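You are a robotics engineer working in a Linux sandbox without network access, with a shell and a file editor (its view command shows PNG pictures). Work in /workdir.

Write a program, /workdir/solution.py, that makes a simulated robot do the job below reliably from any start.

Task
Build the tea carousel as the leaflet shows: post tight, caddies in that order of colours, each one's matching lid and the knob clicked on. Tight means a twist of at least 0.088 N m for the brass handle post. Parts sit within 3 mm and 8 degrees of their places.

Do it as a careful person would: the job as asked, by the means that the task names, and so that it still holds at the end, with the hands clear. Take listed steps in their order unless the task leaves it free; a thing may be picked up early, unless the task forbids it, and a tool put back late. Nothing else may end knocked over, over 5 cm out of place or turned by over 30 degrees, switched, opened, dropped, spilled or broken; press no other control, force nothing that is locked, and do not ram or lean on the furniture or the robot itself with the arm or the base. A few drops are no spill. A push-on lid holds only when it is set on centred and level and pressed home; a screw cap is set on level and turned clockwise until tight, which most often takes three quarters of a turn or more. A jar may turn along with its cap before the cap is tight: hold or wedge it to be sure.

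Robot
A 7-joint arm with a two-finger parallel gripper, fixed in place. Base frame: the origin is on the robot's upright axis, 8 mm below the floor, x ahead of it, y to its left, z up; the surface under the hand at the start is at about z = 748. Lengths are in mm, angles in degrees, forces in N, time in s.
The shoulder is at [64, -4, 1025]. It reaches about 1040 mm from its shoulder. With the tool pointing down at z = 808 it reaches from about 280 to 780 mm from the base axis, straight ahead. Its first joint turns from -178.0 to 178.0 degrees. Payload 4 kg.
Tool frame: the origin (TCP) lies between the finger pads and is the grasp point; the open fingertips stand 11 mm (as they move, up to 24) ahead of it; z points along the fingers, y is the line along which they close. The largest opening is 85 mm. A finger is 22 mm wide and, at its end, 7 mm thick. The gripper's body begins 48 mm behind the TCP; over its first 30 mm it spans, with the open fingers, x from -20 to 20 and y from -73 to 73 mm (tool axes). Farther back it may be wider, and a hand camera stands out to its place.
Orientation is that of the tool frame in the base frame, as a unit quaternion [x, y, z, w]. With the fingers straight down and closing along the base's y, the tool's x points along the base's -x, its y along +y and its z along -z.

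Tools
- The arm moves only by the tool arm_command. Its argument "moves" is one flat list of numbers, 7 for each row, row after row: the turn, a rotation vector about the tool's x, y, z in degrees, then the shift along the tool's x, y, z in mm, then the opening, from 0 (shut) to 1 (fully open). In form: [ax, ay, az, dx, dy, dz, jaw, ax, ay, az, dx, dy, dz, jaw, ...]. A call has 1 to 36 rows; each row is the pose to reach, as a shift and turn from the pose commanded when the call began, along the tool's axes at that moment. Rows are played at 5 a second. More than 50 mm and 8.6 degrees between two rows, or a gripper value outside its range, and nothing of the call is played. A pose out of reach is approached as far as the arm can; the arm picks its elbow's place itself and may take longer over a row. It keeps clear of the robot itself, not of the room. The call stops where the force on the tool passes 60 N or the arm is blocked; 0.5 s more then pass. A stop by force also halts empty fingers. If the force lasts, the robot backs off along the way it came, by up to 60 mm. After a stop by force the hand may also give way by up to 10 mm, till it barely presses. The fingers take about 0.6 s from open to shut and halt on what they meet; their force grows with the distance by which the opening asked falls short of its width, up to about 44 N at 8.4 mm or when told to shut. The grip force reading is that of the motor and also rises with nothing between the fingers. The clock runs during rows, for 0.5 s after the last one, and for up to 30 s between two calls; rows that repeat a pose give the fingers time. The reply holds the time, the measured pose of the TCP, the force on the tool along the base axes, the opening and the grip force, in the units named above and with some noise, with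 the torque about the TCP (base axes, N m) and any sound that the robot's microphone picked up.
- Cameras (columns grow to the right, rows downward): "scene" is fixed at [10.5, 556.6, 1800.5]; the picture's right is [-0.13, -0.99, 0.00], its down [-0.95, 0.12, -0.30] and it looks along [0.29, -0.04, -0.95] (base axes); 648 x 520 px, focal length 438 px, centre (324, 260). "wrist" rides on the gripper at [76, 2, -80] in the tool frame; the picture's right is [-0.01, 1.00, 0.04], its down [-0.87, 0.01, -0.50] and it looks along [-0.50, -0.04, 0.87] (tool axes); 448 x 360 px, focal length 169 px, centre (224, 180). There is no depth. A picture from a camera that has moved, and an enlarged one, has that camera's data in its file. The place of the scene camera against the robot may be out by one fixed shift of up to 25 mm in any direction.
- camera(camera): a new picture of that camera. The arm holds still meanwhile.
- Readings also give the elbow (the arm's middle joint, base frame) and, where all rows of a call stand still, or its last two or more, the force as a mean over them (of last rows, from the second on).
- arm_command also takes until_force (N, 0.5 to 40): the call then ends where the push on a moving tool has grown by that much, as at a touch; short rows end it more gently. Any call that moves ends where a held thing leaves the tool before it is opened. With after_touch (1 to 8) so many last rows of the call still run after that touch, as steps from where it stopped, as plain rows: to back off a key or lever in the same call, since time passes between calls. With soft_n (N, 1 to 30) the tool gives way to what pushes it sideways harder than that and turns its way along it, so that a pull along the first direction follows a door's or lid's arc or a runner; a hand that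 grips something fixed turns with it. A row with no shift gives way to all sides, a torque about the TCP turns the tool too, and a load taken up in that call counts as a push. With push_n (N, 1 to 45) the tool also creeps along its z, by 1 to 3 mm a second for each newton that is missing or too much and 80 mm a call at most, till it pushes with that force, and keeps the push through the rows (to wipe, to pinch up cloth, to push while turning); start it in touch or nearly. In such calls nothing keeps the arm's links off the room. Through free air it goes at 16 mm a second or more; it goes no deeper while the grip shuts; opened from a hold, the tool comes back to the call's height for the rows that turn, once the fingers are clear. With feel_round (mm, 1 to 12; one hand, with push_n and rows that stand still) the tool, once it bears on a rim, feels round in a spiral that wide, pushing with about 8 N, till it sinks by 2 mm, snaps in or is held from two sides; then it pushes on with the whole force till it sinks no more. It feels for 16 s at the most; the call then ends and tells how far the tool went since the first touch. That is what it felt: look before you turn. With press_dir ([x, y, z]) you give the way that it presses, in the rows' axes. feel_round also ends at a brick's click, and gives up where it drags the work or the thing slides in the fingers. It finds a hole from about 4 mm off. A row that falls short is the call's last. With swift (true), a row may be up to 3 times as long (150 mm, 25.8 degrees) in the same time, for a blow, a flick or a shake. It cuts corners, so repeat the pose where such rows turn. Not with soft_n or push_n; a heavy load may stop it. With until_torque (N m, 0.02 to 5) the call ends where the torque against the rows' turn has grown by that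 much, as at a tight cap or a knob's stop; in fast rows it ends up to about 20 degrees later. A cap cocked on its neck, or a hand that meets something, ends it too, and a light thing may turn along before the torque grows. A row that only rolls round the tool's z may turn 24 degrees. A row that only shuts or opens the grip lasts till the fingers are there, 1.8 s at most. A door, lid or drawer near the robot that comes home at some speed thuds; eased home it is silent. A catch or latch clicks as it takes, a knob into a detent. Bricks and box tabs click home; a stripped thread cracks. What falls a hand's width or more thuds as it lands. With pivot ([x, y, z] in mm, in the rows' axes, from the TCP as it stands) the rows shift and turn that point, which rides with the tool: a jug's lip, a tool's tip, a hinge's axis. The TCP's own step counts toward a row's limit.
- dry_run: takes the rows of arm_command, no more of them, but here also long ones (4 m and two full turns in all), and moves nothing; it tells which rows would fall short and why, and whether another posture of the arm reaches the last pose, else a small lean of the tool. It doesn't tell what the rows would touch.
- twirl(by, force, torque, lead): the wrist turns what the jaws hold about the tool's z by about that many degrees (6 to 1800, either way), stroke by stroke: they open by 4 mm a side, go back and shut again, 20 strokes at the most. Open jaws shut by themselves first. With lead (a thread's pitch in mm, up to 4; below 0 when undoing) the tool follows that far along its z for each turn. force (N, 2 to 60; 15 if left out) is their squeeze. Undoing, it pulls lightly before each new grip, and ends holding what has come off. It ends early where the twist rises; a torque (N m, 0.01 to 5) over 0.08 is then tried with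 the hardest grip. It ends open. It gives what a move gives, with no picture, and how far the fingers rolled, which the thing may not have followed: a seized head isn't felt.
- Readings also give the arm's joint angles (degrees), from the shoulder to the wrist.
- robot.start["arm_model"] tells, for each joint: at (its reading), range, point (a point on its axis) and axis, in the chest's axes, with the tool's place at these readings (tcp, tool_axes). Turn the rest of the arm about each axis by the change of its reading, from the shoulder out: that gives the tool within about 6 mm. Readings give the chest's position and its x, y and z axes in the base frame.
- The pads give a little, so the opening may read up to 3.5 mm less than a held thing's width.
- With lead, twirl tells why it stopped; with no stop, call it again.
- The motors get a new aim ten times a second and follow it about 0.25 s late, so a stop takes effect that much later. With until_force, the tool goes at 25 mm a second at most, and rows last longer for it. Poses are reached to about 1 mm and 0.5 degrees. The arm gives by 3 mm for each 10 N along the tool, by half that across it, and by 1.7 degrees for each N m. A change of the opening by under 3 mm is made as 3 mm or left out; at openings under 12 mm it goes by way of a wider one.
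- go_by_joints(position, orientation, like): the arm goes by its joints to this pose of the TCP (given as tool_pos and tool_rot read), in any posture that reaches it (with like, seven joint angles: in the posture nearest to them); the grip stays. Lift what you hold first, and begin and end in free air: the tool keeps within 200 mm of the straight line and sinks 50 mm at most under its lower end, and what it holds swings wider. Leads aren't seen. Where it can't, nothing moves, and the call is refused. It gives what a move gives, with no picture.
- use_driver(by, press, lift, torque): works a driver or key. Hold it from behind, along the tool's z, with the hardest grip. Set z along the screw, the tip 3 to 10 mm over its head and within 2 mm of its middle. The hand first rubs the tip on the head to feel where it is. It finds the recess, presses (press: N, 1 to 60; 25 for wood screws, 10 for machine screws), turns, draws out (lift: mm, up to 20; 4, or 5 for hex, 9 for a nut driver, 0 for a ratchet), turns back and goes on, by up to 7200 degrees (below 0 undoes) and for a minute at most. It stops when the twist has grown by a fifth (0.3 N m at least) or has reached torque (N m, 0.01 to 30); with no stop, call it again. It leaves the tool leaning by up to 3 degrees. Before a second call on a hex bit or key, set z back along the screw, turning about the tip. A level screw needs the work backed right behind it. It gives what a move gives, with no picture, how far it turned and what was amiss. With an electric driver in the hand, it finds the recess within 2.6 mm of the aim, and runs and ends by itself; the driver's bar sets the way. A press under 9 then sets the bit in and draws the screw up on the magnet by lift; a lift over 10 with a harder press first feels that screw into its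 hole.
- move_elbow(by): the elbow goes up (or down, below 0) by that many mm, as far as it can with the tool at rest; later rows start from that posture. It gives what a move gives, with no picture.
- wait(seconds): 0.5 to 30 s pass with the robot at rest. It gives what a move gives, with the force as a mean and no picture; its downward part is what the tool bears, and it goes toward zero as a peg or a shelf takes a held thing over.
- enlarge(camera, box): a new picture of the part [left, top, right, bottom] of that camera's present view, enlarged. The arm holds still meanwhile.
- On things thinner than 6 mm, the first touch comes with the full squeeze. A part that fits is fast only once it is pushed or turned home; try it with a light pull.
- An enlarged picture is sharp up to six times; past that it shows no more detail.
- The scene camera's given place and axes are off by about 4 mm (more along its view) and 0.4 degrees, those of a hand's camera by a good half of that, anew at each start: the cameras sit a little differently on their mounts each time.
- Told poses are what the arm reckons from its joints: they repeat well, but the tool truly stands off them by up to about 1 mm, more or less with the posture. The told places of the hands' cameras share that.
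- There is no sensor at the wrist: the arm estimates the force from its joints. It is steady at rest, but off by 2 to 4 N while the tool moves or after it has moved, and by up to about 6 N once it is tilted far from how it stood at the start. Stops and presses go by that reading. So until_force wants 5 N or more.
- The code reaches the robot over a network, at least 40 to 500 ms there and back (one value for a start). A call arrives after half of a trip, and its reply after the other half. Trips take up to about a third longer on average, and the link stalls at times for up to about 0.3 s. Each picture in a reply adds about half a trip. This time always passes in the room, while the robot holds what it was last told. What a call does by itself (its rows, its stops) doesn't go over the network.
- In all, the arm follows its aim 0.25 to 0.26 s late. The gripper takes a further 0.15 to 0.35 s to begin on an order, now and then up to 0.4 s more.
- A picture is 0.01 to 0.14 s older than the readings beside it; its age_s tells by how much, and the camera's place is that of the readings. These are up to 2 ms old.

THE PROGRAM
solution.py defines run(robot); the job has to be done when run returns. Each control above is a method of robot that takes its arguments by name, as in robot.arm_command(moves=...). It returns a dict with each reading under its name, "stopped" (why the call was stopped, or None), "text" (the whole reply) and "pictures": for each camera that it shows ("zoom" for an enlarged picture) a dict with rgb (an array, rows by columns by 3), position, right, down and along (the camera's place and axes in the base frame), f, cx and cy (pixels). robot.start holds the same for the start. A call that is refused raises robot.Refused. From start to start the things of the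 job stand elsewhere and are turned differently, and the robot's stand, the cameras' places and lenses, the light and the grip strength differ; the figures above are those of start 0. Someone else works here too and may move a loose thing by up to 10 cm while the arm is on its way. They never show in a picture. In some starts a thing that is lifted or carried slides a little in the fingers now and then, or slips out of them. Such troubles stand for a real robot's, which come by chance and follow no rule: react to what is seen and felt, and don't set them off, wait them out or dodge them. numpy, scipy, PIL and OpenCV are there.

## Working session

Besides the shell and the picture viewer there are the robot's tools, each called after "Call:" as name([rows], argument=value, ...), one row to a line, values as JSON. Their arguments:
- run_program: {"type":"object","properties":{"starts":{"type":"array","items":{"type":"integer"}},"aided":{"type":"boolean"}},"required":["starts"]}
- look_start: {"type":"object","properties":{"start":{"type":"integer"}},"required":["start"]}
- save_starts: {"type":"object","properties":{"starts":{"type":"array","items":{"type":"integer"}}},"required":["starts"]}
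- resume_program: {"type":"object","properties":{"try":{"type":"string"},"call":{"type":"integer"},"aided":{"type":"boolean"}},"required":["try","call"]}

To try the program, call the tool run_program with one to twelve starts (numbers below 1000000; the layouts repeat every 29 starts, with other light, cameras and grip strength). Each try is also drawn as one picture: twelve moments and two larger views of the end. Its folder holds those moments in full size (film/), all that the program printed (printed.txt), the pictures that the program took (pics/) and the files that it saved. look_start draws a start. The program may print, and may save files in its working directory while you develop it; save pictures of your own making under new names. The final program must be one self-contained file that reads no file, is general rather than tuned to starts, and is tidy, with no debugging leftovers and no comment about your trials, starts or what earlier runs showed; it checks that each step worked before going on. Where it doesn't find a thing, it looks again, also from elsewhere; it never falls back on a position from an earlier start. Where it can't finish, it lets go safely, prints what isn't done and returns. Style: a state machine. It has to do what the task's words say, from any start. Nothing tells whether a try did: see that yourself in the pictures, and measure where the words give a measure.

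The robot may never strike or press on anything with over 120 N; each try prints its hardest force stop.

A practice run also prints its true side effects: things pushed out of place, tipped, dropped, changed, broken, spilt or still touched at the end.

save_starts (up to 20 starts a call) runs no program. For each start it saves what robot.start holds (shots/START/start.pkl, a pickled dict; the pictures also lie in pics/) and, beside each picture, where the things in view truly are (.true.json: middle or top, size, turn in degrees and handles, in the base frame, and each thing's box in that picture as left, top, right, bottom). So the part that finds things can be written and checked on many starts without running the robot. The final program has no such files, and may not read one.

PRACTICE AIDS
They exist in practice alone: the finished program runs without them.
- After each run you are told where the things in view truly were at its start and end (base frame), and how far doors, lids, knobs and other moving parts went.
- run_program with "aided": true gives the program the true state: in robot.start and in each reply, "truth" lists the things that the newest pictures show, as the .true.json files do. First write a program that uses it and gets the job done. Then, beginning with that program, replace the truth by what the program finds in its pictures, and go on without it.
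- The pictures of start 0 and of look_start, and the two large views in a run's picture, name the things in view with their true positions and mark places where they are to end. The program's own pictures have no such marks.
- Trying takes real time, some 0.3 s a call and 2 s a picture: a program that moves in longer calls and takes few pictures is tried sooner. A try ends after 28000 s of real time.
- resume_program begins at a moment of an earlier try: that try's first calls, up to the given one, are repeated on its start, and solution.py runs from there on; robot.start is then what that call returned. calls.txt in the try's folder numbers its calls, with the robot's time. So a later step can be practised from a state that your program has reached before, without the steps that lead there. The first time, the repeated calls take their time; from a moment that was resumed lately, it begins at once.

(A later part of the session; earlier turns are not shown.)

View /workdir/tmp/a.png

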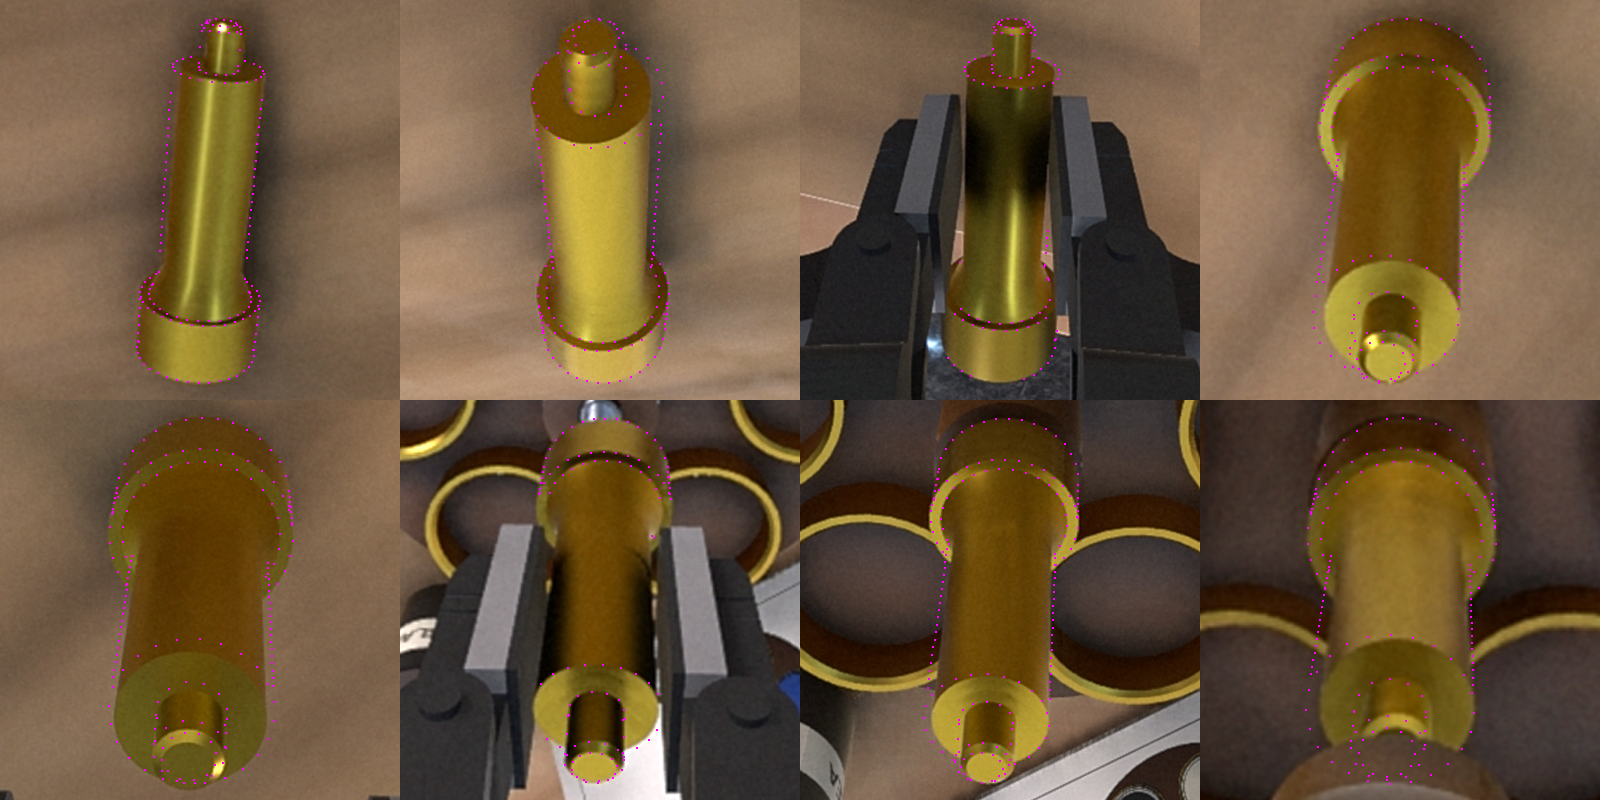

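```bash
cd /workdir && wc -l src/*.py
```

```text
   136 src/a_base.py
   134 src/b_arm.py
   241 src/c_shapes.py
   174 src/d_view.py
   138 src/d_zfind.py
    59 src/e_eye.py
   116 src/f_leaflet.py
   146 src/g_bench.py
   181 src/h_plan.py
   159 src/i_hand.py
   266 src/j_look.py
   352 src/k_job.py
  2102 total
```

```bash
cd /workdir && cat src/a_base.py src/b_arm.py src/c_shapes.py
```

```text
"""Builds the tea carousel: a state machine that looks, grips, sets and checks part by part.

Lengths are in mm, angles in degrees, forces in N; places are in the robot's base frame.
"""
from collections import Counter
from copy import copy
from dataclasses import dataclass, replace
from enum import Enum, auto
from functools import lru_cache, reduce
from itertools import product

import cv2
import numpy as np
from scipy import ndimage
from scipy.optimize import least_squares, linear_sum_assignment
from scipy.spatial.transform import Rotation

UP = np.array([0.0, 0.0, 1.0])


class Setback(Exception):
    """A step did not work out; the state machine may look again and repeat it."""


# ---------------------------------------------------------------- geometry

def unit(v):
    v = np.asarray(v, float)
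    return v / np.maximum(np.linalg.norm(v, axis=-1, keepdims=True), 1e-12)


def length(v):
    return float(np.linalg.norm(v))


def flat(v):
    return np.array([v[0], v[1], 0.0])


def wrap(angle):
    return (angle + 180.0) % 360.0 - 180.0


def compass(angle):
    """The level unit vector(s) at this azimuth."""
    a = np.radians(angle)
    return np.stack([np.cos(a), np.sin(a), np.zeros_like(a)], -1)


def azimuth(v):
    return float(np.degrees(np.arctan2(v[1], v[0])))


def angle_between(a, b):
    return float(np.degrees(np.arccos(np.clip(unit(a) @ unit(b), -1, 1))))


def turn(vector):
    """The rotation matrix of a rotation vector in degrees."""
    return cv2.Rodrigues(np.radians(np.asarray(vector, float)))[0]


def turn_vector(matrix):
    return Rotation.from_matrix(matrix).as_rotvec(degrees=True)


def swing(a, b):
    """The shortest rotation vector that takes direction a to direction b."""
    axis = np.cross(a, b)
    if length(axis) < 1e-9:
        axis = across(a)[0]
    return unit(axis) * angle_between(a, b)


def across(axis):
    """Two unit vectors that make a right-handed frame with this axis."""
    seed = np.array([1.0, 0, 0]) if abs(axis[2]) > 0.7 else UP
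    first = unit(seed - axis * (seed @ axis))
    return first, np.cross(axis, first)


@dataclass
class Pose:
    """A frame: its origin and the matrix whose columns are its axes."""
    p: np.ndarray
    R: np.ndarray

    def outward(self, points):
        return np.asarray(points, float) @ self.R.T + self.p

    def inward(self, points):
        return (np.asarray(points, float) - self.p) @ self.R

    def __matmul__(self, other):
        return Pose(self.outward(other.p), self.R @ other.R)

    def inverse(self):
        return Pose(-self.p @ self.R, self.R.T)

    def shifted(self, by):
        return Pose(self.p + by, self.R)

    def raised(self, by):
        return self.shifted(UP * by)

    def at_height(self, z):
        return self.raised(z - self.p[2])

    def turned(self, vector, about):
        R = turn(vector)
        return Pose(about + R @ (self.p - about), R @ self.R)


def attitude(heading, lean=(0.0, 0.0, 0.0)):
    """Tool axes: fingers down, the camera's side toward heading, then leant by a rotation vector."""
    x = compass(heading)
    return turn(lean) @ np.column_stack([x, np.cross(-UP, x), -UP])


def heading_and_lean(R):
    lean = swing(-UP, R[:, 2])
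    return azimuth(turn(-lean) @ R[:, 0]), lean



def cheapest(options, surcharge):
    """Of (cost, option) pairs, the one that costs least with its surcharge, which is only reckoned where needed."""
    best = np.inf, None
    for cost, option in sorted(options, key=lambda pair: pair[0]):
        if cost >= best[0]:
            break
        cost += surcharge(option)
        if cost < best[0]:
            best = cost, option
    return best

# ---------------------------------------------------------------- the arm

FULL_OPENING = 85.0
ROW_SHIFT, ROW_TURN, MOST_ROWS = 45.0, 8.0, 36


class Arm:
    """Moves of the tool in the base frame, and a reckoning of what the arm can reach."""

    def __init__(self, robot):
        self.robot = robot
        self.clicked = False
        self.note(robot.start)
        self.jaw = min(self.width, FULL_OPENING)
        model = robot.start["arm_model"]
        points = np.array(model["point"]) + robot.start["chest position"]
        tcp = np.array(model["tcp"]) + robot.start["chest position"]
        self.shoulder = np.array([points[0][0], points[0][1], points[1][2]])
        self.upper = length(points[3] - points[1])
        self.fore = length(points[5] - points[3])
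        self.hand = length(tcp - points[5])

    def note(self, reading):
        self.reading = reading
        self.pose = Pose(np.array(reading["tool_pos"], float), Rotation.from_quat(reading["tool_rot"]).as_matrix())
        self.width = float(reading["gripper_width"])
        self.force = np.array(reading.get("mean force", reading["force"]), float)
        self.twist = float(reading["moment"][2])
        self.roll = float(reading["joint angles"][6])
        sounds = " ".join(line for line in reading.get("text", "").splitlines() if line.startswith("heard"))
        self.clicked |= "snap" in sounds or "click" in sounds

    def call(self, control, **arguments):
        self.note(getattr(self.robot, control)(**arguments))
        return self.reading["stopped"]

    def bearing(self, point):
        return azimuth(point - self.shoulder)

    def wrist(self, pose):
        return pose.p - pose.R[:, 2] * self.hand

    def within_reach(self, pose):
        """The pose, drawn in toward the shoulder as far as the arm's length demands."""
        to_wrist = self.wrist(pose) - self.shoulder
        most = np.sqrt(max((self.upper + self.fore - 3.0) ** 2 - to_wrist[2] ** 2, 1.0))
        return pose.shifted(-unit(flat(to_wrist)) * max(0.0, length(flat(to_wrist)) - most))

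    def joints(self, pose):
        """Rough joint angles for this pose with the elbow up, or None where it is too far."""
        to_wrist = self.wrist(pose) - self.shoulder
        span = length(to_wrist)
        if not abs(self.upper - self.fore) < span < self.upper + self.fore:
            return None
        out = unit(flat(to_wrist))
        side = np.array([-out[1], out[0], 0.0])
        at_shoulder = np.arccos((self.upper ** 2 + span ** 2 - self.fore ** 2) / (2 * self.upper * span))
        at_elbow = np.arccos((span ** 2 - self.upper ** 2 - self.fore ** 2) / (2 * self.upper * self.fore))
        pitch = np.arccos(to_wrist[2] / span) - at_shoulder
        forearm = out * np.sin(pitch + at_elbow) + UP * np.cos(pitch + at_elbow)
        under = out * np.cos(pitch + at_elbow) - UP * np.sin(pitch + at_elbow)
        x, y, z = pose.R.T
        twist = np.arctan2(z @ side, z @ under)
        hinge = side * np.cos(twist) - under * np.sin(twist)
        bend = np.arccos(np.clip(z @ forearm, -1, 1))
        roll = np.arctan2(x @ hinge, -y @ hinge)
        return np.degrees([np.arctan2(out[1], out[0]), pitch, 0.0, at_elbow, -twist, bend, roll])

    def strain(self, pose):
        """0 for an easy pose, more near the arm's limits, infinite beyond them."""
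        q = self.joints(pose)
        if q is None or not (13 < q[3] < 138 and 12 < q[5] < 112 and abs(q[4]) < 140 and abs(q[6]) < 153):
            return np.inf
        return (max(0, 35 - q[3]) / 15 + max(0, 30 - q[5]) / 15 + max(0, q[5] - 100) / 15
                + max(0, abs(q[4]) - 90) / 40 + max(0, abs(q[6]) - 125) / 25)

    def between(self, a, b, shift=ROW_SHIFT, spin=ROW_TURN):
        """Poses from a (left out) to b on a straight line, never rolling through the wrist's stop."""
        (head_a, lean_a), (head_b, lean_b) = heading_and_lean(a.R), heading_and_lean(b.R)
        roll = wrap(head_b - head_a)

        def path(shares):
            return [self.within_reach(Pose(a.p + (b.p - a.p) * t,
                                           attitude(head_a + roll * t, lean_a + (lean_b - lean_a) * t)))
                    for t in shares]

        wrist = np.unwrap([q[6] for q in map(self.joints, path(np.linspace(0, 1, 13))) if q is not None], period=360)
        if len(wrist) and abs(wrist[-1]) > 180:
            roll -= 360 * np.sign(wrist[-1])
        tipped = length(lean_b - lean_a)
        rows = max(length(b.p - a.p) / shift, (np.hypot(roll, tipped) + 0.4 * min(abs(roll), tipped)) / spin)
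        steps = [0.3] if rows <= 0.3 else [0.3, 0.3] if rows <= 0.6 else [0.4, *[1.0] * int(np.ceil(rows - 0.8)), 0.4]
        return path(np.cumsum(steps) / np.sum(steps))

    def move(self, *goals, shift=ROW_SHIFT, spin=ROW_TURN, opening=None, **options):
        """Goes through these poses and takes the new opening past the first; gives the reason of a stop, or None."""
        steps, last = [], self.pose
        for goal in goals:
            steps += [(pose, self.jaw) for pose in self.between(last, goal, shift, spin)]
            last, self.jaw = goal, self.jaw if opening is None else min(opening, FULL_OPENING)
        steps += [(last, self.jaw)] * 2
        for first in range(0, len(steps), MOST_ROWS):
            moves = [float(v) for pose, jaw in steps[first:first + MOST_ROWS]
                     for v in (*turn_vector(self.pose.R.T @ pose.R), *self.pose.inward(pose.p), jaw / FULL_OPENING)]
            stopped = self.call("arm_command", moves=moves, **options)
            if stopped:
                return stopped
        return None

    def go(self, *goals, **options):
        """A move through free air, which has to arrive."""
        stopped = self.move(*goals, **options)
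        if not stopped and not self.is_at(goals[-1], 1.5):
            stopped = self.move(goals[-1])
        if stopped or not self.is_at(goals[-1], 4.0):
            raise Setback(stopped or "the arm fell short of its aim")

    def is_at(self, pose, tolerance):
        return max(length(pose.p - self.pose.p), length(turn_vector(self.pose.R.T @ pose.R))) < tolerance

    def stay(self, count=2, **options):
        return self.call("arm_command", moves=[0, 0, 0, 0, 0, 0, self.jaw / FULL_OPENING] * count, **options)

    def set_jaw(self, opening):
        self.jaw = float(np.clip(opening, 0, FULL_OPENING))
        return self.stay(3)

    def roll_by(self, angle, advance=0.0, step=22.0):
        """Rolls about the tool's own axis, clockwise as seen from the wrist, and goes along it meanwhile."""
        count = int(abs(angle) / step) + 1
        moves = [float(v) for t in np.arange(1, count + 1) / count
                 for v in (0, 0, angle * t, 0, 0, advance * t, self.jaw / FULL_OPENING)]
        return self.call("arm_command", moves=moves)

# ---------------------------------------------------------------- shapes of the parts and of the hand

class Lathe:
    """A turned shape, given by its section: corners (radius, height), anticlockwise."""

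    CELL, RIM = 0.25, 12.0

    def __init__(self, *section, skin=(), faint=()):
        self.section = np.array(section, float)
        self.skin = skin    # the sides of the section that show the part's own colour
        self.faint = faint  # the corners that make no clear edge in a picture
        self.radius, self.height = self.section.max(0)
        size = (np.array([self.height + 2 * self.RIM, self.radius + self.RIM]) / self.CELL).astype(int)
        solid = np.zeros(size, np.uint8)
        cv2.fillPoly(solid, [np.round((self.section + [0, self.RIM]) / self.CELL).astype(np.int32)], 1)
        depth = np.maximum(ndimage.distance_transform_edt(solid) - 1, 0)
        self.field = (ndimage.distance_transform_edt(1 - solid) - depth) * self.CELL

    def distance(self, points):
        """The distance of points from the surface, below 0 inside."""
        r, h = np.hypot(points[..., 0], points[..., 1]), points[..., 2]
        near_r = np.minimum(r, self.radius + self.RIM - 1)
        near_h = np.clip(h, 1 - self.RIM, self.height + self.RIM - 1)
        cell = ((near_h + self.RIM) / self.CELL + 0.5).astype(int), (near_r / self.CELL + 0.5).astype(int)
        return self.field[cell] + np.hypot(r - near_r, h - near_h)

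    def sides(self):
        return zip(self.section, np.roll(self.section, -1, 0))

    def outline(self, eye, spacing):
        """Points and tangents of the creases and of the silhouette as seen from eye."""
        points, tangents = [], []
        for index, ((r, h), (r2, h2)) in enumerate(self.sides()):
            if r > 0 and index not in self.faint:
                angles = np.linspace(0, 360, int(max(12, 2 * np.pi * r / spacing)), endpoint=False)
                points.append(compass(angles) * r + UP * h)
                tangents.append(compass(angles + 90))
            if h2 - h > 2 and r > 0:
                cosine = (r + (r - r2) / (h2 - h) * (h - eye[2])) / max(np.hypot(*eye[:2]), 1e-6)
                if abs(cosine) < 1:
                    steps = np.linspace(0.12, 0.88, int(max(2, (h2 - h) / spacing)))[:, None]
                    for out in compass(azimuth(eye) + np.degrees(np.arccos(cosine)) * np.array([1, -1])):
                        run = out * (r2 - r) + UP * (h2 - h)
                        points.append(out * r + UP * h + steps * run)
                        tangents.append(np.tile(unit(run), (len(steps), 1)))
        return np.vstack(points), np.vstack(tangents)

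    def surface(self, sides):
        """Points spread over these sides of the section, and the normals there."""
        points, normals = [], []
        out = compass(np.arange(0.0, 360.0, 12.0))
        for index, (a, b) in enumerate(self.sides()):
            if index in sides:
                along = unit(b - a)
                for t in np.linspace(0.2, 0.8, int(np.clip(length(b - a) / 4, 2, 6))):
                    r, h = a + (b - a) * t
                    points.append(out * r + UP * h)
                    normals.append(out * along[1] - UP * along[0])
        return np.vstack(points), np.vstack(normals)


# The kit's proportions. Its size is measured at each start.
SHAPES = {
    "foot": Lathe((0, 0), (70, 0), (70, 15.2), (67, 18), (5.4, 18), (5.15, 73), (3.7, 73.5), (4, 84.5), (3, 86),
                  (0, 86), skin=(3,), faint=(6, 7)),
    "bearing": Lathe((5.7, 0), (26, 0), (26, 8), (6.95, 8), (5.7, 6.8), skin=(0, 2)),
    "turntable": Lathe((5.4, 0), (92, 0), (92, 8), (15, 8), (15, 44), (5.7, 44), skin=(2,)),
    "ring": Lathe((22.6, 8), (25.7, 8), (25.7, 22), (23.8, 22), (22.6, 20.6), faint=(0, 1)),
    "post": Lathe((5.3, 0), (14, 0), (14, 15), (12, 15), (10, 20), (9.8, 70), (4.2, 70), (4.1, 79), (3.1, 80), (0, 80),
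                  (0, 14.5), (4.3, 14.5), (4.3, 1.1), skin=(1, 4), faint=(4,)),
    "knob": Lathe((5, 0), (13, 0), (13, 10.5), (17, 16), (17, 25), (11, 31), (0, 31), (0, 11), (5, 11),
                  skin=(1, 3, 4, 5)),
    "caddy": Lathe((0, 0), (22, 0), (22.2, 23.7), (22.2, 40), (22, 50), (20.5, 50), (20.5, 60), (19.5, 60),
                   (19.5, 54), (0, 54), skin=(0, 1, 3), faint=(8,)),
    "lid": Lathe((21, 0), (23, 0), (23, 13.5), (21, 15.5), (0, 15.5), (0, 11), (21, 11), skin=(1, 3, 5)),
}
SHAPES["plate"] = SHAPES["turntable"]  # the turntable without its rings
RING_CIRCLE = 62.0

# Colours of faces turned up, as shares of the marble's white; LIGHTS is what other faces keep of them.
PAINTS = {"red": (0.85, 0.29, 0.29), "yellow": (1.10, 0.94, 0.30), "green": (0.29, 0.69, 0.44),
          "blue": (0.28, 0.48, 0.87), "white": (1.10, 1.12, 1.14), "black": (0.30, 0.31, 0.33)}
MATERIALS = {"foot": (1.0, 1.0, 1.0), "bearing": (0.60, 0.73, 0.84), "turntable": (0.39, 0.30, 0.25),
             "post": (0.62, 0.53, 0.16), "knob": (0.39, 0.30, 0.25)}
LIGHTS = np.array([(1.15, 1.15, 1.15), (0.95, 0.95, 0.95), (0.75, 0.75, 0.75), (0.82, 0.77, 0.72), (0.65, 0.57, 0.50),
                   (0.55, 0.53, 0.50)])


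@dataclass(eq=False)
class Part:
    """One part of the kit. Its frame has its origin in the middle of its underside and z along its axis."""
    kind: str
    pose: Pose
    size: float
    colour: str = ""
    quality: float = 0.0  # how well a picture bears out this pose, from 0 to 1
    outline_seen: float = 0.0  # the length of the edges on which that rests

    @property
    def name(self):
        return f"{self.colour} {self.kind}".strip()

    @property
    def shape(self):
        return SHAPES[self.kind]

    @property
    def axis(self):
        return self.pose.R[:, 2]

    @property
    def tilt(self):
        return angle_between(self.axis, UP)

    @property
    def radius(self):
        return self.shape.radius * self.size

    @property
    def height(self):
        return self.shape.height * self.size

    @property
    def extent(self):
        return float(np.hypot(self.radius, self.height / 2))

    @property
    def middle(self):
        return self.on_axis(self.shape.height / 2)

    @property
    def lowest(self):
        r, h = self.shape.section.T * self.size
        return float(self.pose.p[2] + np.min(h * self.axis[2] - r * np.hypot(*self.axis[:2])))

    def on_axis(self, height):
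        return self.pose.p + self.axis * height * self.size

    def hull(self):
        """Points spread over the part's outside."""
        circles = [origin + compass(np.arange(0.0, 360.0, 20.0 if r < 40 else 6.0)) * r + UP * h
                   for shape, origin in self.pieces() for r, h in shape.section if r > 0]
        return self.pose.outward(np.vstack(circles) * self.size)

    def at(self, pose):
        return replace(self, pose=pose)

    def flipped(self):
        return self.at(self.pose.turned(across(self.axis)[0] * 180, self.middle))

    def resting(self, axis, place):
        """The part with this axis, its middle over place and its lowest point at place's height."""
        part = self.at(Pose(np.zeros(3), turn(swing(self.axis, axis)) @ self.pose.R))
        return part.at(part.pose.shifted(place - flat(part.middle) - UP * part.lowest))

    def pieces(self):
        """The turned shapes that make up the part, each with its origin in the part's unscaled frame."""
        yield self.shape, np.zeros(3)
        if self.kind == "turntable":
            for out in compass(np.arange(6) * 60.0):
                yield SHAPES["ring"], out * RING_CIRCLE

    def distance(self, points):
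        own = self.pose.inward(points) / self.size
        return np.min([shape.distance(own - origin) for shape, origin in self.pieces()], 0) * self.size

    def hides(self, points, eye):
        """Which points lie behind this part as seen from eye."""
        ways = unit(eye - points)
        nearest = np.sum((self.middle - points) * ways, 1)
        miss = np.linalg.norm(points + ways * np.maximum(nearest, 0)[:, None] - self.middle, axis=1)
        hidden = np.zeros(len(points), bool)
        live = np.flatnonzero(miss < self.extent + 1)
        gone = np.maximum(nearest - self.extent, 0.8)
        for step in range(40):
            if not len(live):
                break
            gap = self.distance(points[live] + ways[live] * gone[live, None])
            hidden[live[gap < -0.3]] = True
            gone[live] += np.maximum(gap + 0.6, 0.6 + 0.15 * step)
            live = live[(gap >= -0.3) & (gone[live] < nearest[live] + self.extent)]
        return hidden

    def outline(self, view, others=(), spacing=2.0):
        """Points and tangents of the edges that this view shows."""
        eye = self.pose.inward(view.pose.p) / self.size
        found = [(origin, *shape.outline(eye - origin, spacing)) for shape, origin in self.pieces()]
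        points = self.pose.outward(np.vstack([origin + p for origin, p, _ in found]) * self.size)
        tangents = np.vstack([t for _, _, t in found]) @ self.pose.R.T
        seen = np.abs(np.sum(unit(points - view.pose.p) * tangents, 1)) < 0.97
        seen[seen] = view.shows(points[seen], (self, *others))
        return points[seen], tangents[seen]

    def skin(self, view, others=(), sides=None):
        """Points of the coloured surface that this view shows."""
        points, normals = self.shape.surface(sides or self.shape.skin)
        points, normals = self.pose.outward(points * self.size), normals @ self.pose.R.T
        points = points[np.sum(unit(view.pose.p - points) * normals, 1) > 0.12]
        return points[view.shows(points, (self, *others))]


def fingertip(opening):
    """How far the fingertips stand ahead of the TCP; they swing on 57 mm links."""
    return float(np.sqrt(57.15 ** 2 - (opening / 2 - 5.8) ** 2) - 32.8)


def hand_boxes(opening):
    """The hand as boxes (low corner, high corner) in the tool frame; the first two are the pads."""
    y, tip = opening / 2, fingertip(opening)
    finger = [((-11, y, tip - 38), (11, y + 7, tip)),
              ((-8, y + 7, tip - 42), (8, y + 13, tip - 7)),
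              ((-15, y + 1, tip - 55), (15, y + 15, tip - 38)),
              ((-18, y + 1, -70), (18, y + 32, tip - 46)),
              ((-18, 0, -97), (18, min(74, y + 58), -58))]
    boxes = []
    for low, high in finger:
        boxes += [(low, high), ((low[0], -high[1], low[2]), (high[0], -low[1], high[2]))]
    boxes += [((-20, -y - 10, -100), (20, y + 10, -49)),
              ((-38, -38, -310), (38, 38, -100)),
              ((-62, -20, -122), (-30, 20, -85)),
              ((64, -15, -120), (102, 15, -82)),
              ((35, -52, -172), (82, 52, -140))]
    return np.array(boxes, float)


@dataclass
class HandShadow:
    """The fingers as something that hides points from the wrist camera."""
    pose: Pose
    opening: float
    margin: float

    def hides(self, points, eye):
        boxes = hand_boxes(self.opening)[:11]
        start = self.pose.inward(eye)
        ways = (self.pose.inward(points) - start)[:, None] + 1e-9
        a, b = (boxes[:, 0] - self.margin - start) / ways, (boxes[:, 1] + self.margin - start) / ways
        enter, leave = np.minimum(a, b).max(2), np.maximum(a, b).min(2)
        return np.any((enter < leave) & (enter < 1) & (leave > 0), 1)
```

```bash
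cd /workdir && cat src/d_view.py src/d_zfind.py src/e_eye.py
```

```text
# ---------------------------------------------------------------- pictures

def sample(image, pixels):
    """The image's values at these (column, row) places."""
    grid = np.asarray(pixels, np.float32).reshape(-1, 2)
    count = len(grid)
    padded = np.zeros((-(-max(count, 1) // 1024) * 1024, 2), np.float32)
    padded[:count] = grid
    values = cv2.remap(image, padded.reshape(-1, 1024, 2), None, cv2.INTER_LINEAR, borderMode=cv2.BORDER_REPLICATE)
    return values.reshape(-1, *image.shape[2:])[:count].reshape(*np.shape(pixels)[:-1], *image.shape[2:])


class View:
    """A picture with its pinhole camera, whose axes are right, down and along."""

    def __init__(self, rgb, pose, focal, centre, white=None):
        self.rgb, self.pose, self.focal, self.centre = np.asarray(rgb, np.float32), pose, focal, np.array(centre)
        self.blinds = ()
        pixels = self.rgb[::4, ::4].reshape(-1, 3)
        palest = pixels[pixels.min(1) >= np.percentile(pixels.min(1), 92)]
        self.white = np.median(palest, 0) if white is None else white
        self.span = np.array(self.rgb.shape[1::-1])
        log = np.log(cv2.GaussianBlur(self.rgb, (0, 0), 0.7) + 25.0)
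        self.tones = cv2.transform(log, np.array([[0.35, 0.45, 0.2], [1.0, -1.0, 0.0], [0.35, 0.35, -0.7]]))
        smooth = cv2.blur(self.tones, (1, 5))[::4]
        rise = np.linalg.norm(smooth[:, 2:] - smooth[:, :-2], axis=2) / 2
        self.grain = max(0.003, 2.8 * float(np.percentile(rise[rise > 0] if rise.any() else rise, 25)))

    @classmethod
    def of(cls, picture, white=None):
        axes = np.column_stack([picture["right"], picture["down"], picture["along"]])
        pose = Pose(np.array(picture["position"], float), Rotation.from_matrix(axes).as_matrix())
        return cls(picture["rgb"], pose, picture["f"], (picture["cx"] - 0.5, picture["cy"] - 0.5), white)

    def project(self, points):
        own = self.pose.inward(points)
        return own[..., :2] / np.maximum(own[..., 2:], 1e-3) * self.focal + self.centre

    def covers(self, points, border=3):
        pixels = self.project(points)
        return np.all((pixels > border) & (pixels < self.span - 1 - border), -1)

    def shows(self, points, things):
        """Which points are in the picture and not behind these things."""
        seen = self.covers(points)
        for thing in (*things, *self.blinds):
            seen[seen] = ~thing.hides(points[seen], self.pose.p)
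        return seen

    def rays(self, pixels):
        level = (np.asarray(pixels, float) - self.centre) / self.focal
        return np.concatenate([level, np.ones_like(level[..., :1])], -1) @ self.pose.R.T

    def ground(self, pixels, z):
        rays = self.rays(pixels)
        return self.pose.p + rays * (z - self.pose.p[2]) / np.minimum(rays[..., 2:], -1e-3)

    def box_round(self, points):
        """The box to enlarge so that it shows these points, six times at the most."""
        pixels = np.clip(self.project(points), 0, self.span)
        low, high = pixels.min(0), pixels.max(0)
        half = self.span / 2 * np.clip(np.max((high - low) / self.span), 1 / 6, 1)
        middle = np.clip((low + high) / 2, half, self.span - half)
        return [float(v) for v in (*(middle - half), *(middle + half))]

    def pixel_size(self, point):
        return float(self.pose.inward(point)[2] / self.focal)

    def colours(self, points):
        return sample(self.rgb, self.project(points)) / self.white

    def normals(self, points, tangents):
        along = unit(self.project(points + 0.1 * tangents) - self.project(points))
        return np.column_stack([-along[:, 1], along[:, 0]])

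    def edges_near(self, pixels, normals, reach, most=8):
        """For each pixel, the offsets along its normal of the clearest edges that run its way, and their weights."""
        offsets = np.arange(-reach - 2, reach + 3.0)
        along = np.column_stack([normals[:, 1], -normals[:, 0]])
        lines = pixels[:, None] + offsets[:, None] * normals[:, None]
        strips = np.array([sample(self.tones, lines + along[:, None] * t) for t in (-2.4, -1.2, 0, 1.2, 2.4)])
        mean = strips.mean(0)
        rise = np.linalg.norm(mean[:, 2:] - mean[:, :-2], axis=2) / 2
        askew = np.linalg.norm(strips[4] - strips[0], axis=2)[:, 2:-2] / 4.8
        left, mid, right = rise[:, :-2], rise[:, 1:-1], rise[:, 2:]
        weight = np.clip((mid - self.grain) / (mid + self.grain), 0, 1) * (mid > left) * (mid >= right)
        weight *= np.clip(1.6 - 2.0 * askew / (mid + 1e-6), 0, 1)
        place = offsets[2:-2] + 0.5 * (left - right) / np.minimum(left - 2 * mid + right, -1e-9) * (weight > 0)
        best = np.argsort(-weight, 1)[:, :most]
        return np.take_along_axis(place, best, 1), np.take_along_axis(weight, best, 1)


class Trace:
    """A part's expected edges in a view, with the picture's edges near them."""

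    def __init__(self, part, view, others, reach, pivot):
        self.view = view
        self.pixel = view.pixel_size(part.middle)
        self.spacing = max(part.extent / 22, 3 * self.pixel)
        self.points, tangents = part.outline(view, others, self.spacing)
        if len(self.points) < 12:
            raise Setback(f"the {part.name} is out of sight")
        self.pixels, self.normals = view.project(self.points), view.normals(self.points, tangents)
        self.offsets, self.weights = view.edges_near(self.pixels, self.normals, int(reach / self.pixel) + 3)
        by_shift = np.column_stack([np.sum((view.project(self.points + 0.01 * e) - self.pixels) * self.normals, 1)
                                    for e in np.eye(3)]) / 0.01
        self.slopes = np.hstack([by_shift, np.radians(np.cross(self.points - pivot, by_shift))])

    def agreement(self, changes, blur):
        """For changes of pose (shift, turn), how well each picture edge lies on its expected edge."""
        misses = self.offsets - (changes @ self.slopes.T)[..., None]
        return self.weights * np.maximum(0, 1 - (misses / (2.2 * max(0.7, blur / self.pixel))) ** 2) ** 2

    def pairs(self, change, blur):
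        """The offset and weight of the best picture edge for each expected edge."""
        agreement = self.agreement(change, blur)
        best = np.arange(len(agreement)), agreement.argmax(1)
        return self.offsets[best], agreement[best]


def fit(part, views, shift, lean, spin=0.0, others=()):
    """The part moved so that its edges lie on those of the views.

    shift (one value or three), lean and spin tell how unsure its pose is beforehand.
    """
    spread = np.maximum([*np.broadcast_to(shift, 3), lean, lean, spin if part.tilt < 40 else lean], 1e-4)
    chance = np.random.default_rng(0)
    moved = np.zeros(6)
    doubt = float(spread[:3].max() + np.radians(spread[3:].max()) * part.extent * 0.7)
    for share in (1.0, 0.4, 0.12, 0.0):
        traces = [Trace(part, view, others, 2.2 * share * doubt + 0.5, part.middle) for view in views]
        change, blur = np.zeros(6), 0.25 * share * doubt
        if share * doubt > 0.3:
            cloud = chance.normal(size=(300, 6)) * spread * max(share, 0.3)
            cloud[0] = 0
            for _ in range(5):
                merit = np.mean([t.agreement(cloud, blur).max(2).mean(1) for t in traces], 0)
                merit -= 0.002 * np.sum(((cloud + moved) / spread) ** 2, 1)
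                elite = cloud[np.argsort(-merit)[:24]]
                mixes = chance.normal(size=(200, len(elite))) / np.sqrt(len(elite))
                cloud = np.vstack([elite, elite[chance.integers(8, size=200)] + 0.7 * mixes @ (elite - elite.mean(0))])
                blur *= 0.75
            change = cloud[0]
        for _ in range(6):
            matrix, pull = np.diag(4 / spread ** 2), -4 * moved / spread ** 2
            for trace in traces:
                offsets, weights = trace.pairs(change, blur)
                matrix = matrix + trace.slopes.T @ (trace.slopes * weights[:, None])
                pull = pull + trace.slopes.T @ (offsets * weights)
            change, blur = np.linalg.solve(matrix, pull), blur * 0.8
        moved += change
        part = part.at(part.pose.turned(change[3:], part.middle).shifted(change[:3]))
        part.quality = float(np.mean([t.pairs(change, 0.15)[1].mean() for t in traces]))
        part.outline_seen = sum(len(t.points) * t.spacing for t in traces)
    return part


def stitch(whole, tiles, times):
    """One large picture from enlarged tiles, each brought to the exposure of the whole picture."""
    rough = cv2.resize(np.asarray(whole["rgb"], np.float32), None, fx=times, fy=times)
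    large = dict(whole, rgb=rough.copy(), f=whole["f"] * times, cx=whole["cx"] * times, cy=whole["cy"] * times)
    for tile in tiles:
        k = large["f"] / tile["f"]
        onto = np.array([[k, 0, large["cx"] - 0.5 - k * (tile["cx"] - 0.5)],
                         [0, k, large["cy"] - 0.5 - k * (tile["cy"] - 0.5)]])
        rgb, span = np.asarray(tile["rgb"], np.float32), rough.shape[1::-1]
        inside = cv2.warpAffine(np.ones(rgb.shape[:2], np.uint8), onto, span, flags=cv2.INTER_NEAREST) > 0
        fine = cv2.warpAffine(rgb, onto, span, borderMode=cv2.BORDER_REPLICATE)[inside]
        for channel in range(3):
            ranked = [np.sort(values[::7, channel]) + 1 for values in (fine, rough[inside])]
            fine[:, channel] *= np.average(ranked[1] / ranked[0], weights=ranked[0] ** 2 * (ranked[0] < 240) + 1e-6)
        large["rgb"][inside] = fine
    return large


# ---------------------------------------------------------------- finding parts in a picture

def tint(colours):
    """Lightness and two hues, scaled so that 1 is a usual difference between pictures of one paint."""
    return np.log(np.asarray(colours) + 0.06) @ np.array([[1.1, 6.0, 3.0], [1.4, -6.0, 3.0], [0.6, 0.0, -6.0]])


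def likeness(colours, paints):
    """How well (0 to 1) colours pass for one of these paints, be it lit or shaded."""
    tints, miss = tint(colours), np.inf
    for paint, light in product(paints, LIGHTS):
        model = tint(paint * light)
        richer = unit(model * [0, 1, 1]) * (length(model[1:]) > 3)
        miss = np.minimum(miss, np.sum((tints - model) ** 2, -1) - 0.85 * np.maximum((tints - model) @ richer, 0) ** 2)
    return np.exp(-miss / 4.0)


def grid(middle, reach, step):
    """Level places round middle, as rows (y) by columns (x)."""
    x, y = np.meshgrid(*[np.arange(-reach, reach + step / 2, step)] * 2)
    return middle + np.dstack([x, y, np.zeros_like(x)])


def silhouettes(view, things, places):
    """Which places of a grid lie within the outlines of these things, as the view shows them."""
    mask = np.zeros(places.shape[:2], np.uint8)
    corner, step = places[0, 0], places[0, 1, 0] - places[0, 0, 0]
    for thing in things:
        cells = (view.ground(view.project(thing.hull()), corner[2]) - corner)[:, :2] / step
        if np.abs(cells).max() < 5000:
            cv2.fillConvexPoly(mask, cv2.convexHull(np.round(cells).astype(np.int32)), 1)
    return mask > 0


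def postures(part, tilts):
    """The part at the origin in each way that it may rest at these tilts."""
    if part.kind == "turntable":
        return [part.at(Pose(np.zeros(3), turn(UP * yaw))) for yaw in np.arange(0.0, 60.0, 5.0)]
    counts = [max(1, round((60 if part.kind == "post" else 30) * np.sin(np.radians(tilt)))) for tilt in tilts]
    return [part.resting(turn(hinge * tilt) @ UP, np.zeros(3))
            for tilt, count in zip(tilts, counts) for hinge in compass(np.arange(count) * 360.0 / count)]


def overlap(a, b):
    """Whether two loose parts could not both be where they are said to be."""
    for one, other in ((a, b), (b, a)):
        x, y, z = one.pose.inward(other.middle + 0.6 * (other.hull() - other.middle)).T
        if np.any((np.hypot(x, y) < one.radius) & (z > -4) & (z < one.height + 4)):
            return True
    return False


def paint_match(part, view, others=()):
    """The colour that the part shows best, and how well (0 to 1); no colour where too little of it shows."""
    points = part.skin(view, others)
    if len(points) < 14:
        return "", 0.5 if part.kind == "caddy" else 0.0
    colours = view.colours(points)
    matches = {name: float(likeness(colours, [paint]).mean()) for name, paint in paints_of(part.kind).items()}
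    return max(matches.items(), key=lambda pair: pair[1])


def paints_of(kind):
    return {"": MATERIALS[kind]} if kind in MATERIALS else PAINTS


class Search:
    """Tries a part at many places of the bench and tells where the picture's edges and colours agree with it."""

    STEP = 2.0

    def __init__(self, view, middle, reach, screens=()):
        self.view, self.range = view, length(view.pose.p - middle)
        dx, dy = (cv2.Sobel(view.tones, cv2.CV_32F, *order) / 8 for order in ((1, 0), (0, 1)))
        strokes = np.dstack([np.sum(dx * dx - dy * dy, 2), np.sum(2 * dx * dy, 2)])
        rise = np.sqrt(np.linalg.norm(strokes, axis=2)) + 1e-6
        sharp = np.maximum(rise - cv2.GaussianBlur(rise, (0, 0), 2.0) - 0.3 * view.grain, 0)
        strokes *= (sharp / (sharp + view.grain) / rise ** 2)[..., None]
        blur = max(1.0, 1.2 / view.pixel_size(middle))
        self.strokes = cv2.GaussianBlur(strokes, (0, 0), blur) * (blur + 0.3)
        self.places = grid(middle, reach, self.STEP)
        self.open = view.covers(self.places) & (np.linalg.norm(self.places - middle, axis=2) < reach)
        self.open &= ~silhouettes(view, screens, self.places + UP * 15)
        self.busy = np.linalg.norm(sample(self.strokes, view.project(self.places + UP * 20)), axis=2)

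    def merit(self, model, wanted):
        """How well the picture's edges follow the model's at each wanted place."""
        merit = np.zeros(wanted.shape)
        side = int(np.clip(3 * self.range / min(model.height, 60), 25, 150) / self.STEP)
        for row, column in product(range(0, len(wanted), side), repeat=2):
            patch = np.s_[row:row + side, column:column + side]
            places = self.places[patch][wanted[patch]]
            if len(places):
                there = model.at(model.pose.shifted(places.mean(0)))
                points, tangents = there.outline(self.view, spacing=max(4.0, model.extent / 6))
                nx, ny = self.view.normals(points, tangents).T
                found = sample(self.strokes, self.view.project(points + (places - places.mean(0))[:, None]))
                along = found[..., 0] @ (nx * nx - ny * ny) + found[..., 1] @ (2 * nx * ny)
                merit[patch][wanted[patch]] = along / (len(points) + 15)
        return merit

    def coloured(self, model, like):
        """For each place, the share of the model's footprint that has the wanted colour."""
        half = int(model.extent / self.STEP) + 1
        footprint = np.zeros((2 * half + 1, 2 * half + 1), np.float32)
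        cv2.fillConvexPoly(footprint, cv2.convexHull((0.85 * model.hull()[:, :2] / self.STEP + half + 0.5).astype(np.int32)), 1)
        return cv2.filter2D(like, -1, footprint / footprint.sum())

    def guesses(self, models, paints, known=()):
        """Rough poses in which these models (one part at one tilt) may be seen."""
        first = models[0]
        tops = self.places + UP * 1.5 * first.middle[2]
        wanted = self.open & ~silhouettes(self.view, known, tops)
        if first.kind == "caddy" and first.tilt < 30:
            shares = [np.full(wanted.shape, 0.6)] * len(models)
        else:
            like = likeness(self.view.colours(tops), paints) * wanted
            shares = [self.coloured(model, like) for model in models]
        wanted &= cv2.blur(self.busy, (int(2.4 * first.extent / self.STEP),) * 2) > 0.07
        if first.kind == "turntable":
            rim = self.merit(replace(first, kind="plate"), wanted & (shares[0] > 0.3))
            wanted = rim > 0.7 * rim.max()
        merits = np.array([self.merit(model, wanted & (share > 0.22)) * np.minimum(share + 0.4, 1.0)
                           for model, share in zip(models, shares)], np.float32)
        best = merits.max(0)
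        peaks = np.argwhere((best > 0.08) & (best == ndimage.maximum_filter(best, int(first.extent / self.STEP))))
        found = []
        for row, column in sorted(peaks, key=lambda peak: -best[tuple(peak)])[:60]:
            model = models[merits[:, row, column].argmax()]
            part = model.at(model.pose.shifted(self.places[row, column]))
            if not any(overlap(part, other) for other in known):
                part.colour, match = paint_match(part, self.view, known)
                shown = self.view.shows(part.hull()[::5], known).mean()
                part.quality = float(best[row, column] * (match + 0.3) * (shown + 0.2))
                found.append(part)
        return sorted(found, key=lambda part: -part.quality)

class HandCamera:
    """Close pictures from the wrist camera, with its measured mounting error taken out."""

    def __init__(self, arm):
        self.arm = arm
        self.plain = View.of(arm.robot.camera(camera="wrist")["pictures"]["wrist"])
        self.told = Pose(arm.pose.inward(self.plain.pose.p), arm.pose.R.T @ self.plain.pose.R)
        self.error = np.zeros(6)
        self.white = None

    def place(self, tool, error=None):
        error = self.error if error is None else error
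        return Pose(tool.outward(self.told.p + error[:3]), tool.R @ turn(error[3:]) @ self.told.R)

    def foresee(self, tool, opening):
        """What the camera would cover from this pose of the tool (a view with no new picture)."""
        view = copy(self.plain)
        view.pose, view.blinds = self.place(tool), (HandShadow(tool, opening, 1.5),)
        return view

    def picture(self, points, margin):
        """A picture enlarged round these points."""
        whole = self.foresee(self.arm.pose, self.arm.width)
        around = np.reshape(points, (-1, 1, 3)) + margin * np.vstack([np.eye(3), -np.eye(3)]) @ whole.pose.R.T
        box = whole.box_round(around.reshape(-1, 3))
        view = View.of(self.arm.robot.enlarge(camera="wrist", box=box)["pictures"]["zoom"], self.white)
        view.pose, view.blinds = whole.pose, whole.blinds
        return view

    def calibrate(self, shots):
        """Finds the mounting error and the kit's size from (tool pose, view, fitted part) of one level part at rest.

        Gives the part, and how far the views still disagree.
        """
        matches = []
        for tool, view, part in shots:
            trace = Trace(part, view, (), 1.0, part.middle)
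            offsets, weights = trace.pairs(np.zeros(6), 0.2)
            level = (trace.points - part.pose.p) @ turn(swing(part.axis, UP)).T / part.size
            matches.append((tool, copy(view), level, trace.pixels + trace.normals * offsets[:, None], trace.normals,
                            np.sqrt(weights / max(weights.sum(), 1.0)) * trace.pixel))

        def misses(x):
            found = []
            for tool, view, level, pixels, normals, weights in matches:
                view.pose = self.place(tool, x[:6])
                points = x[6:9] + level @ turn([*x[10:], 0]).T * x[9]
                found.append(np.sum((view.project(points) - pixels) * normals, 1) * weights)
            return np.concatenate(found)

        def with_prior(x):
            return np.concatenate([misses(x) / 0.06, x[:3] / 3.0, x[3:6] / 0.6, [(x[9] - 1) / 0.1], x[10:] / 0.1])

        part = shots[-1][2]
        x = least_squares(with_prior, [*self.error, *part.pose.p, part.size, 0, 0], x_scale="jac").x
        self.error = x[:6]
        return replace(part, pose=Pose(x[6:9], np.eye(3)), size=float(x[9])), length(misses(x)) / np.sqrt(len(shots))
```

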